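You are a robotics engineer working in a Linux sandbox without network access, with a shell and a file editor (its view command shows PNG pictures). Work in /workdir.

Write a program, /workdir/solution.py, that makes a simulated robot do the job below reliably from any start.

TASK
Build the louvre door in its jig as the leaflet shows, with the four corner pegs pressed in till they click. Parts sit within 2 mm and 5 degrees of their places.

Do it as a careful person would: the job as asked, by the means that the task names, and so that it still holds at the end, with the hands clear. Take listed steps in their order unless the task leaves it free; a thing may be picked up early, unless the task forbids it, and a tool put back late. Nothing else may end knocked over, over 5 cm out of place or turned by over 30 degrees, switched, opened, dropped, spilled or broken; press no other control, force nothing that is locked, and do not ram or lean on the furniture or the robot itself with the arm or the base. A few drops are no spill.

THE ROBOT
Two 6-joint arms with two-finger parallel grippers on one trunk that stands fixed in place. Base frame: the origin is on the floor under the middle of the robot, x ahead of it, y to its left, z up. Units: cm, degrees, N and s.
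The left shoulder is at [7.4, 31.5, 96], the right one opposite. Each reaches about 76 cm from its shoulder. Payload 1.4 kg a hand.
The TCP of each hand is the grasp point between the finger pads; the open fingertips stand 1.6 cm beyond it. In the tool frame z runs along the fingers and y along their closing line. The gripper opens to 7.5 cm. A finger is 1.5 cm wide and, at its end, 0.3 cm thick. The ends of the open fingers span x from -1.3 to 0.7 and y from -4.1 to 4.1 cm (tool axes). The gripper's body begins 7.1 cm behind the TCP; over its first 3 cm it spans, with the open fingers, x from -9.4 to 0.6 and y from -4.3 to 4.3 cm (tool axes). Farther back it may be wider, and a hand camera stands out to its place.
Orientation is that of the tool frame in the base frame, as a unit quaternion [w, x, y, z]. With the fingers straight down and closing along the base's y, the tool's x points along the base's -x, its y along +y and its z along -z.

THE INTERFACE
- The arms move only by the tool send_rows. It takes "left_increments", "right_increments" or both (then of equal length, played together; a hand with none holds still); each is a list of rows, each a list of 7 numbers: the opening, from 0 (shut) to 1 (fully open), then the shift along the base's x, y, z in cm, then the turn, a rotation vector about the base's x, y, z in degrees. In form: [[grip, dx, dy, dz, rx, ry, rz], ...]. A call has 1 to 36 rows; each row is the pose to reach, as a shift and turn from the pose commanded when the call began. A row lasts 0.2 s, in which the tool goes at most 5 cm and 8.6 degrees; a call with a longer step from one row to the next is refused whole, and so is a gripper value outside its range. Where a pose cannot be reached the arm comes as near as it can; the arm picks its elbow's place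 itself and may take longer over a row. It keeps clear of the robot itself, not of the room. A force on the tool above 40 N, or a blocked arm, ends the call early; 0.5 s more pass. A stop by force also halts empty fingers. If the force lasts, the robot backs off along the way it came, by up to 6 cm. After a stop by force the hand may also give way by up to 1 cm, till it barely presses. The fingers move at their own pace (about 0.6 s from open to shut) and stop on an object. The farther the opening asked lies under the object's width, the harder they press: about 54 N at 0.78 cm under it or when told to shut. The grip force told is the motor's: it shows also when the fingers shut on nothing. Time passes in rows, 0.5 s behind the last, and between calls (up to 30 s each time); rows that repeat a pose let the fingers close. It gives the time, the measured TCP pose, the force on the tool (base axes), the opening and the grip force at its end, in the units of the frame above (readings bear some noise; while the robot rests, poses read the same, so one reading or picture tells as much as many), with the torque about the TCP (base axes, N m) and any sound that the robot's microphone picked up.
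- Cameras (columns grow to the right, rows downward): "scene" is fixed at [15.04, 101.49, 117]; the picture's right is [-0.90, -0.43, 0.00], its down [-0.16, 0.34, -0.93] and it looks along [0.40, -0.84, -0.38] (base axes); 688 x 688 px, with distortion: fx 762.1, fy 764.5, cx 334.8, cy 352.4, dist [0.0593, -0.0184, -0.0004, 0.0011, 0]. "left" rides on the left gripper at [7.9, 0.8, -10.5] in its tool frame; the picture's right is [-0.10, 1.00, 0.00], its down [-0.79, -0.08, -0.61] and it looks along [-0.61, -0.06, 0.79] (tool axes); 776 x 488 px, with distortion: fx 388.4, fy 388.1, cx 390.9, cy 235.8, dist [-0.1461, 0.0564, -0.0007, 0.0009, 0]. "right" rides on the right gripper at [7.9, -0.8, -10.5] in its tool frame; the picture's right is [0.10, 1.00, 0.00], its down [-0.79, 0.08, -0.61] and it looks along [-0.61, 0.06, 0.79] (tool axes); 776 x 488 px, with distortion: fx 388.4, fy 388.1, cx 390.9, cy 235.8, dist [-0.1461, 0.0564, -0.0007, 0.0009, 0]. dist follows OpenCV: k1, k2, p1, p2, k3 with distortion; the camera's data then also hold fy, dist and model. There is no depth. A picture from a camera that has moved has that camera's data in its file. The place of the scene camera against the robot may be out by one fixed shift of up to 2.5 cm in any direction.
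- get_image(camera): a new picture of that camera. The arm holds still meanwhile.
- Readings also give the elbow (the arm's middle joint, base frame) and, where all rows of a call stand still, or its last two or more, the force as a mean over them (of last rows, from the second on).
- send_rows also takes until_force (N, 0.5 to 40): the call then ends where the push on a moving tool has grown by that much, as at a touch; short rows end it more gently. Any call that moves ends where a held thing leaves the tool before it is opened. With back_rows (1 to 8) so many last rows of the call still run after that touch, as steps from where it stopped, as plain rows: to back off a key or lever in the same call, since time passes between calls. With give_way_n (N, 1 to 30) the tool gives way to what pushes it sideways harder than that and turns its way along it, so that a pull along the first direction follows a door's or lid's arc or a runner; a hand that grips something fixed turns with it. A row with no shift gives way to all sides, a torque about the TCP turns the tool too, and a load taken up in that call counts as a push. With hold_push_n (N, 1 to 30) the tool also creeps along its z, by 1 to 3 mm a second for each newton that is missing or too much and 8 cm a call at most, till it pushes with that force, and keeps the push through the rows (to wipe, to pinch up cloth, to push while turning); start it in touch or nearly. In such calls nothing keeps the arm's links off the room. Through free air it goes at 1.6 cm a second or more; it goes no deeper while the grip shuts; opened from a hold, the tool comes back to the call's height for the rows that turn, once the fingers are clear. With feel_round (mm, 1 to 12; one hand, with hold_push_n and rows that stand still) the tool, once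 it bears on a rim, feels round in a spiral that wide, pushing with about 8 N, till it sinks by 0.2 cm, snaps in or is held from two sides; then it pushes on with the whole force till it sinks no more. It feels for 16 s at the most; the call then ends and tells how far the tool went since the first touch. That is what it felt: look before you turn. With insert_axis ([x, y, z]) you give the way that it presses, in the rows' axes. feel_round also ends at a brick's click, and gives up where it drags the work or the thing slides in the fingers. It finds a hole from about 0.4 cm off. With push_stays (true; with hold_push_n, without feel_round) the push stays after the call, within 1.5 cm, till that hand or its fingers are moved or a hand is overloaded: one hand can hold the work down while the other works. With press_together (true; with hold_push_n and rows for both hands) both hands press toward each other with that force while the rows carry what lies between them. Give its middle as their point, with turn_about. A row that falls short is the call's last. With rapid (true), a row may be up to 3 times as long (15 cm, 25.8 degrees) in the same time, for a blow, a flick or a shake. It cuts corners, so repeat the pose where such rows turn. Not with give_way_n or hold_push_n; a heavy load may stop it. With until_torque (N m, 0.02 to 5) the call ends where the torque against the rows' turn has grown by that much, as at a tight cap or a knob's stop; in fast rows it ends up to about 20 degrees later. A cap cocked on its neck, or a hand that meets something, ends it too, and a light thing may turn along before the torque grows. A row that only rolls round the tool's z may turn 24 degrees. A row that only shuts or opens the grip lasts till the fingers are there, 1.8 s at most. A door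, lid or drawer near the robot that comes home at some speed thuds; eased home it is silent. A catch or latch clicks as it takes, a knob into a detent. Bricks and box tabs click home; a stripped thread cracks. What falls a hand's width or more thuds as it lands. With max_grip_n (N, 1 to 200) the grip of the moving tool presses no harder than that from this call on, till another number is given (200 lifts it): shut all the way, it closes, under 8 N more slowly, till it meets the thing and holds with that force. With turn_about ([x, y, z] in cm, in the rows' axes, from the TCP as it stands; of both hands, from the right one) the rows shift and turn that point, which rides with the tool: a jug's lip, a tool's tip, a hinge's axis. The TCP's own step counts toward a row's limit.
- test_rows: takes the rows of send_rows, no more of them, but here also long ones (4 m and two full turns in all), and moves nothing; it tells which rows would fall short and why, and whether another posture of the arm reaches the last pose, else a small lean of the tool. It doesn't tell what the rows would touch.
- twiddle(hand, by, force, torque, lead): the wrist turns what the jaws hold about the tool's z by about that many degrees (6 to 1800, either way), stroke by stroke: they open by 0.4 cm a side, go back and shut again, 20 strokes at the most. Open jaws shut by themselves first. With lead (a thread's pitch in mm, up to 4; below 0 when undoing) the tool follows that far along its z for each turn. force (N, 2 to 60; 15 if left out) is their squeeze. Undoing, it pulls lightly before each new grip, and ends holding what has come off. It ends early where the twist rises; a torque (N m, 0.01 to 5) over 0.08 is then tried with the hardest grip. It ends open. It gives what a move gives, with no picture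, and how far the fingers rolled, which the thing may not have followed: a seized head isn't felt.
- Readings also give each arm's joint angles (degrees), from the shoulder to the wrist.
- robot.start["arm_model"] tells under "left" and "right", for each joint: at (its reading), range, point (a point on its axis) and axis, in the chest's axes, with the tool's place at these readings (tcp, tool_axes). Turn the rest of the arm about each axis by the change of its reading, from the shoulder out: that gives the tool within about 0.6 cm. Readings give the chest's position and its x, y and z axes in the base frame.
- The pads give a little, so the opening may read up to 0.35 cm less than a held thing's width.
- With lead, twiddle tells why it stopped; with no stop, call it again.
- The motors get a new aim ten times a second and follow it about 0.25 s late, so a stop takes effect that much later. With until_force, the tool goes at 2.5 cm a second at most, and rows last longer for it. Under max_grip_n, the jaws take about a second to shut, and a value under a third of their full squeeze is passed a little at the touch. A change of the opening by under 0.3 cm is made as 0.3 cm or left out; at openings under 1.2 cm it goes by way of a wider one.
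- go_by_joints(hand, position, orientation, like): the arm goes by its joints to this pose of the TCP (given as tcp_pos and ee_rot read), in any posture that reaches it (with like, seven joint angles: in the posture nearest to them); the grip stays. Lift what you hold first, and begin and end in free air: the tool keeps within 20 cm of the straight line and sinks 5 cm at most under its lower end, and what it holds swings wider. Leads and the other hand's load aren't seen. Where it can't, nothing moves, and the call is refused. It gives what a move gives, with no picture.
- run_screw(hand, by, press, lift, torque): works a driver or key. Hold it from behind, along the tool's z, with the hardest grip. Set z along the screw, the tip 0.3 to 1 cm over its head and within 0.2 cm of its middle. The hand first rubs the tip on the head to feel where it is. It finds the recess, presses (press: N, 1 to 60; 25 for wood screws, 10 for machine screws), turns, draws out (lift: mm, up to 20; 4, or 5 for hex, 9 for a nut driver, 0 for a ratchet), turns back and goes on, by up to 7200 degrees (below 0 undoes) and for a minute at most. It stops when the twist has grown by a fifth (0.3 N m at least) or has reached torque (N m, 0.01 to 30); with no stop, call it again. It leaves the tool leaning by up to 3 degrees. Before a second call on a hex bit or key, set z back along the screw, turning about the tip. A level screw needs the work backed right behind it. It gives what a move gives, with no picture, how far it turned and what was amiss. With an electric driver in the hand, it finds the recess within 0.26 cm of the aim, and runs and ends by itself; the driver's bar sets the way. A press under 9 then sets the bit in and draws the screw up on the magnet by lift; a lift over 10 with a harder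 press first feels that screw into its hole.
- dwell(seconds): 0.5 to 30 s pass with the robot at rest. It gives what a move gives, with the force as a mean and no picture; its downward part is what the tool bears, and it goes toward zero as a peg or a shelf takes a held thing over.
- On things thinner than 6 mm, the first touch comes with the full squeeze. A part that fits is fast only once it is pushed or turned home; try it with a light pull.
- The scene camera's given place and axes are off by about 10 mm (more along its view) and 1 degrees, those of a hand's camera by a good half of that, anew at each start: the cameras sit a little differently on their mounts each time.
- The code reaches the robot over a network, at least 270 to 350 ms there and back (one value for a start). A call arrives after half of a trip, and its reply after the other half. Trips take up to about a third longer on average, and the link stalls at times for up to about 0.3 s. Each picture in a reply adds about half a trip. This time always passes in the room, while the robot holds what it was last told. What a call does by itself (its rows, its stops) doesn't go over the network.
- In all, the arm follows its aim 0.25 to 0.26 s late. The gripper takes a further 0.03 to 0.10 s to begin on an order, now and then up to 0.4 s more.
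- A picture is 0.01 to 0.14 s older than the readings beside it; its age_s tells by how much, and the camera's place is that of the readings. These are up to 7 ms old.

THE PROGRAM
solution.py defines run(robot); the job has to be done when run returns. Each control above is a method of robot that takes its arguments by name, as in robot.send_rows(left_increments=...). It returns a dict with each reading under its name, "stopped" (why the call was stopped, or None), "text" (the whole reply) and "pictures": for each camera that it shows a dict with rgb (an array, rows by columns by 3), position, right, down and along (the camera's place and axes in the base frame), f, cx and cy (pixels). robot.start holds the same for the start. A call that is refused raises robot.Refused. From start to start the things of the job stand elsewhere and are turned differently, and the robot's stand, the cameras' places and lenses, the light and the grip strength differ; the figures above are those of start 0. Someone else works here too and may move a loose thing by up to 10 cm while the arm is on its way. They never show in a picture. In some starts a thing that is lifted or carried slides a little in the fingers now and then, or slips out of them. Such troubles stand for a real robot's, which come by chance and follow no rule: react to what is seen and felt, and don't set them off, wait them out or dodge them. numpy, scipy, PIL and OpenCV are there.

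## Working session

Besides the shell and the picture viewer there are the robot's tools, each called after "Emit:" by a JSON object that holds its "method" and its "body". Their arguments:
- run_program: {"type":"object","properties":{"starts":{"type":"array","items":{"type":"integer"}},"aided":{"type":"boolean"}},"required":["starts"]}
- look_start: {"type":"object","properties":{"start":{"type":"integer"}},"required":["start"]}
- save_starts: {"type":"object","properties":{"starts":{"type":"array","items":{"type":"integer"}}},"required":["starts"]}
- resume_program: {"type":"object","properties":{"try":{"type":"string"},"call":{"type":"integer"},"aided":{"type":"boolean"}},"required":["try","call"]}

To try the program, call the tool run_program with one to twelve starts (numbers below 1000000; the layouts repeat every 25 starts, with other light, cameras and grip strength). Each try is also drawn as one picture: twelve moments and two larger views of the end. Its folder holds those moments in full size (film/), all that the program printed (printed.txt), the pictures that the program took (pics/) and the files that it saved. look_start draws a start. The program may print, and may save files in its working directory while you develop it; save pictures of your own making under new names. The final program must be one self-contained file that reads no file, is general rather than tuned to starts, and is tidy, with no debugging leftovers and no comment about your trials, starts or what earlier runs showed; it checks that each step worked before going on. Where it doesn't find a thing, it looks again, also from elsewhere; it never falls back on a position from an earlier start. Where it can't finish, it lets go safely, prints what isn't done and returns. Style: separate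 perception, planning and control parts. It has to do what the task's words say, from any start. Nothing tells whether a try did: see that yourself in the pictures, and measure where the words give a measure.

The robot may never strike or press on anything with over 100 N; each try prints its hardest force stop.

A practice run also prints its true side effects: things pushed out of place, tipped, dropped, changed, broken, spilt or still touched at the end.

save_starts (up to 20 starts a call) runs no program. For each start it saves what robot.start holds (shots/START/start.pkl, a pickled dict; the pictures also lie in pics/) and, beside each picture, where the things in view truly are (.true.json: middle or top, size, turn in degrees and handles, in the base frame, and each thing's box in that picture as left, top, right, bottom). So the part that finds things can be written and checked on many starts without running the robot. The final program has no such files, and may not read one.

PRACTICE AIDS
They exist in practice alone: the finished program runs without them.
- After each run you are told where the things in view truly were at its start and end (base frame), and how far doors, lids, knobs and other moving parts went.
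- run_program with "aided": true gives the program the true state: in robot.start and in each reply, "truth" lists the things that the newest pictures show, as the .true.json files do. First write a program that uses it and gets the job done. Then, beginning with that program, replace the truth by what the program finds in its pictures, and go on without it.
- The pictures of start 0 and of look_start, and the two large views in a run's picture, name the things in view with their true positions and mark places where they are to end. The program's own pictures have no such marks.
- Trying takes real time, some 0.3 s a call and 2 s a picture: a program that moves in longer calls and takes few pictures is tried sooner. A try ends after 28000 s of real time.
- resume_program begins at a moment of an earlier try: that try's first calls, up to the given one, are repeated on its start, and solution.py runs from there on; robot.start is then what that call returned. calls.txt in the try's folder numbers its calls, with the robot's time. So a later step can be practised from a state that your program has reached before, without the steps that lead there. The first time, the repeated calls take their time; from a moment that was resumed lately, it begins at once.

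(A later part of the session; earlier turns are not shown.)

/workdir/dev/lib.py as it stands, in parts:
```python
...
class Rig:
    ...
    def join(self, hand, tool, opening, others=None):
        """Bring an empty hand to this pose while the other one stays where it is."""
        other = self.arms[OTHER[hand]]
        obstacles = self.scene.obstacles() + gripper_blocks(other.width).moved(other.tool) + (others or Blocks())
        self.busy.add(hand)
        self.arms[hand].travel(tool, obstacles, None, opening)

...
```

View /tmp/a.png

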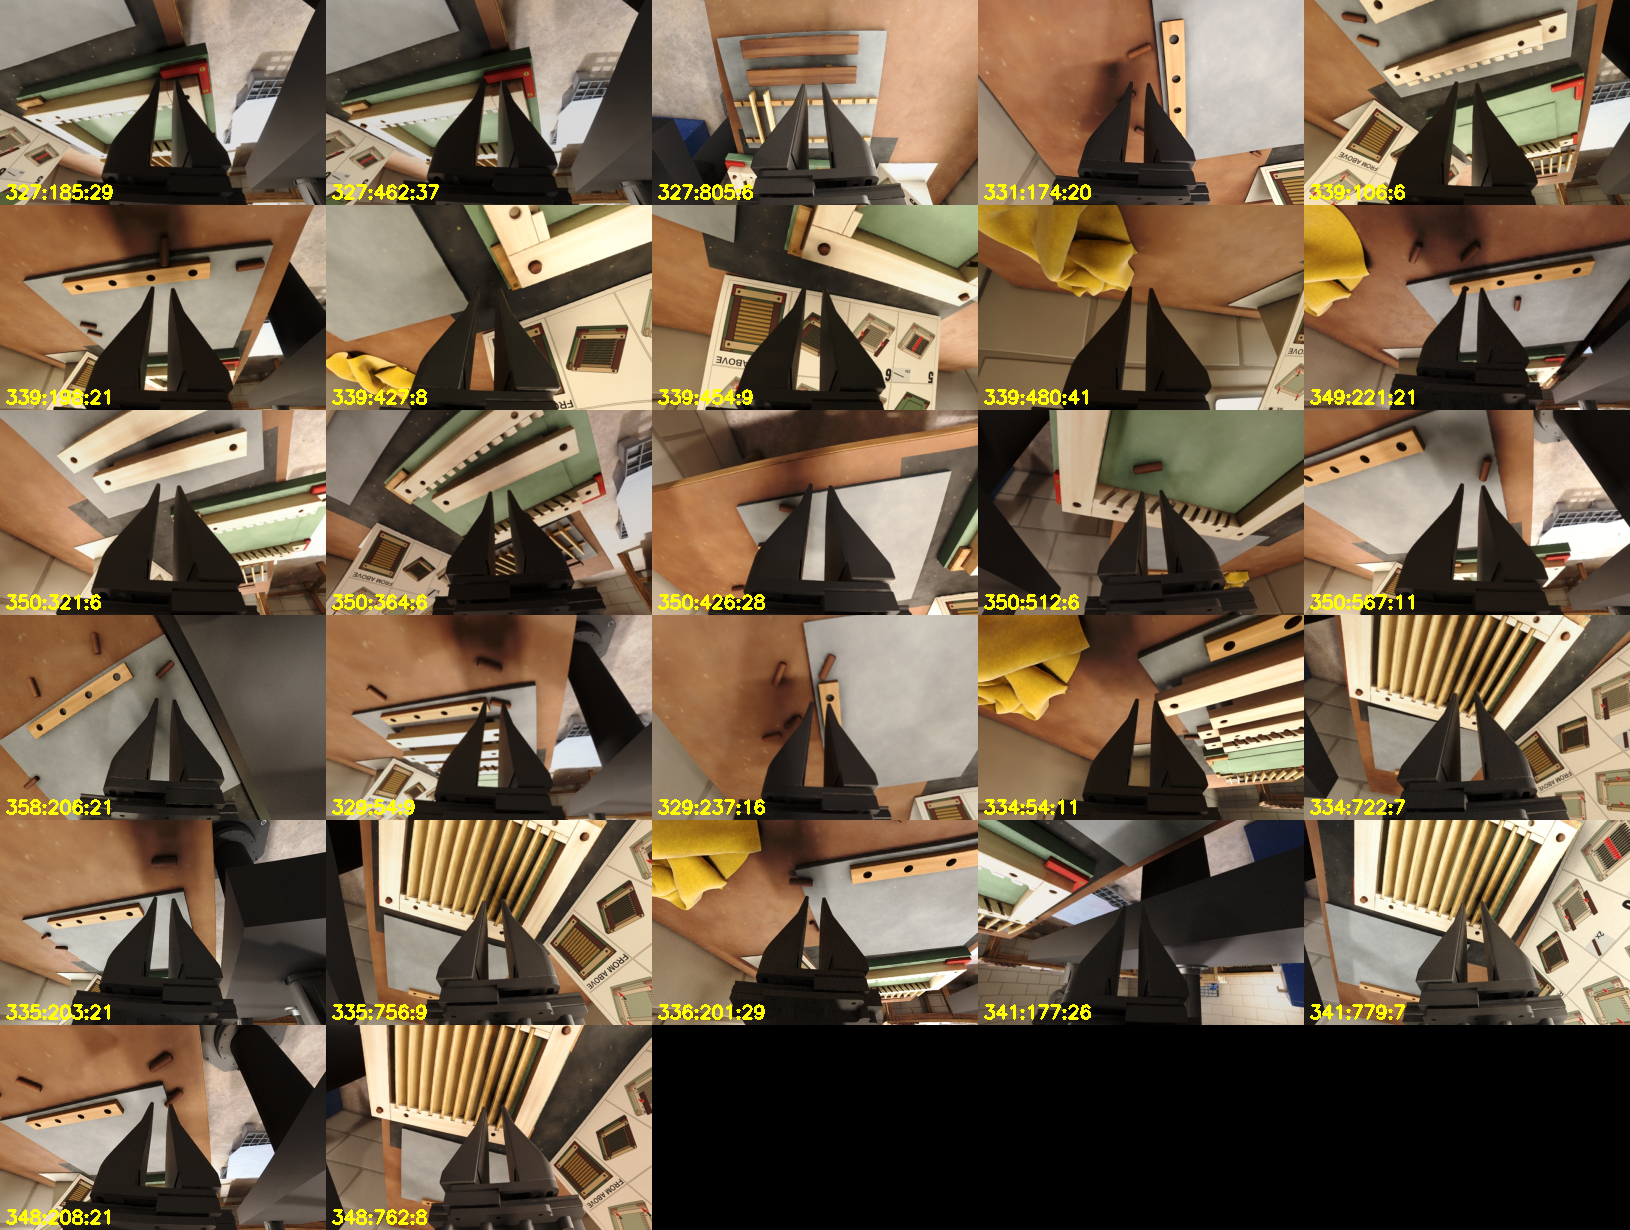

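```bash
cd /workdir; python - <<'E'
import cv2,numpy as np,glob,re
d='runs/066_start339'
calls=[l.split() for l in open(d+'/calls.txt') if l[0].isdigit()]
s=''.join(c[3][0] for c in calls)
pics=[p for p in sorted(glob.glob(d+'/pics/*.png'),key=lambda p:int(p.split('/')[-1].split('_')[0])) if not p.split('/')[-1].startswith('000')]
at=[i+1 for i,c in enumerate(s) if c=='g']
sel=[(a,p) for a,p in zip(at,pics) if 375<a<490 or 552<a<600]
print([a for a,_ in sel])
ims=[]
for a,p in sel:
    im=cv2.resize(cv2.imread(p)[0:300,190:590],None,fx=.58,fy=.58,interpolation=cv2.INTER_AREA); cv2.putText(im,f'{a}',(5,168),0,0.6,(0,255,255),2); ims.append(im)
while len(ims)%7: ims.append(0*ims[0])
cv2.imwrite('/tmp/a.png',np.vstack([np.hstack(ims[k:k+7]) for k in range(0,len(ims),7)]))
E
```

```text
[377, 379, 386, 390, 398, 400, 407, 411, 413, 426, 429, 431, 433, 435, 437, 439, 441, 443, 446, 456, 458, 460, 462, 464, 466, 468, 470, 472, 475, 482, 484, 486, 488, 554, 556, 558, 560, 562, 570, 572, 579, 583, 586, 598]
```

View /tmp/a.png

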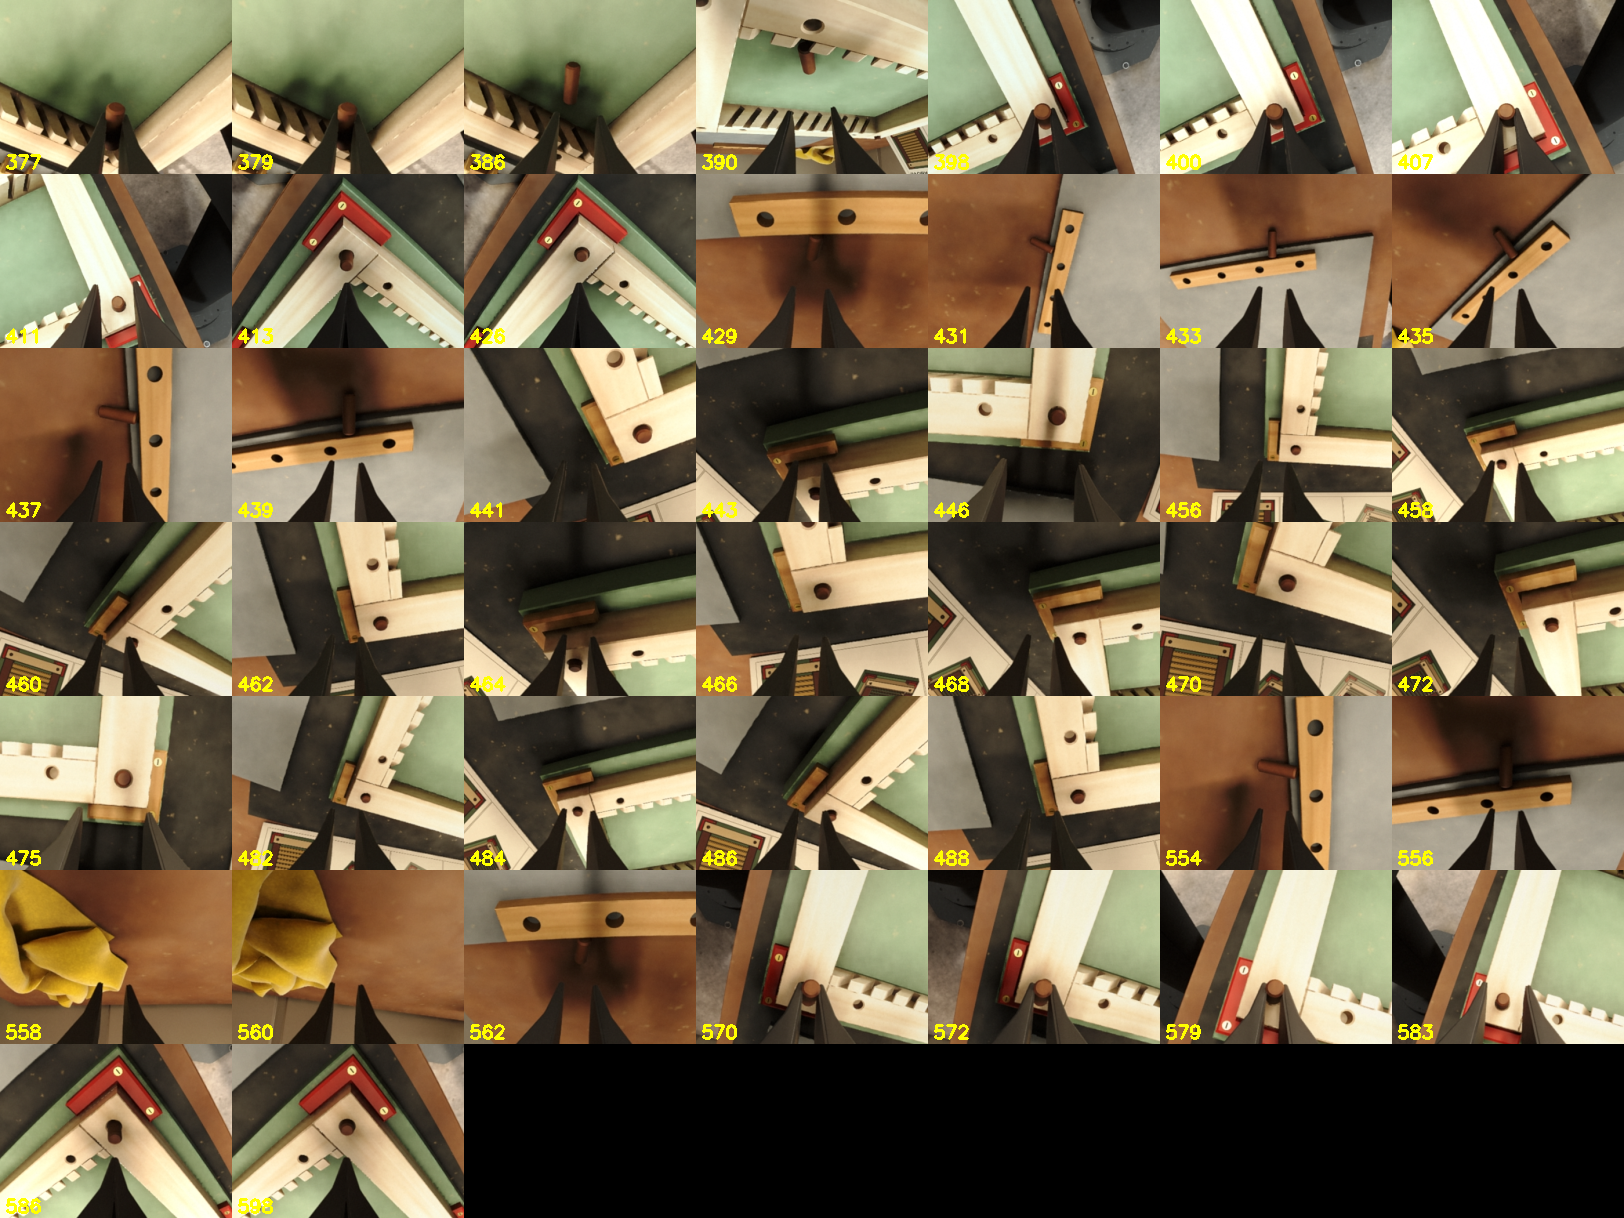

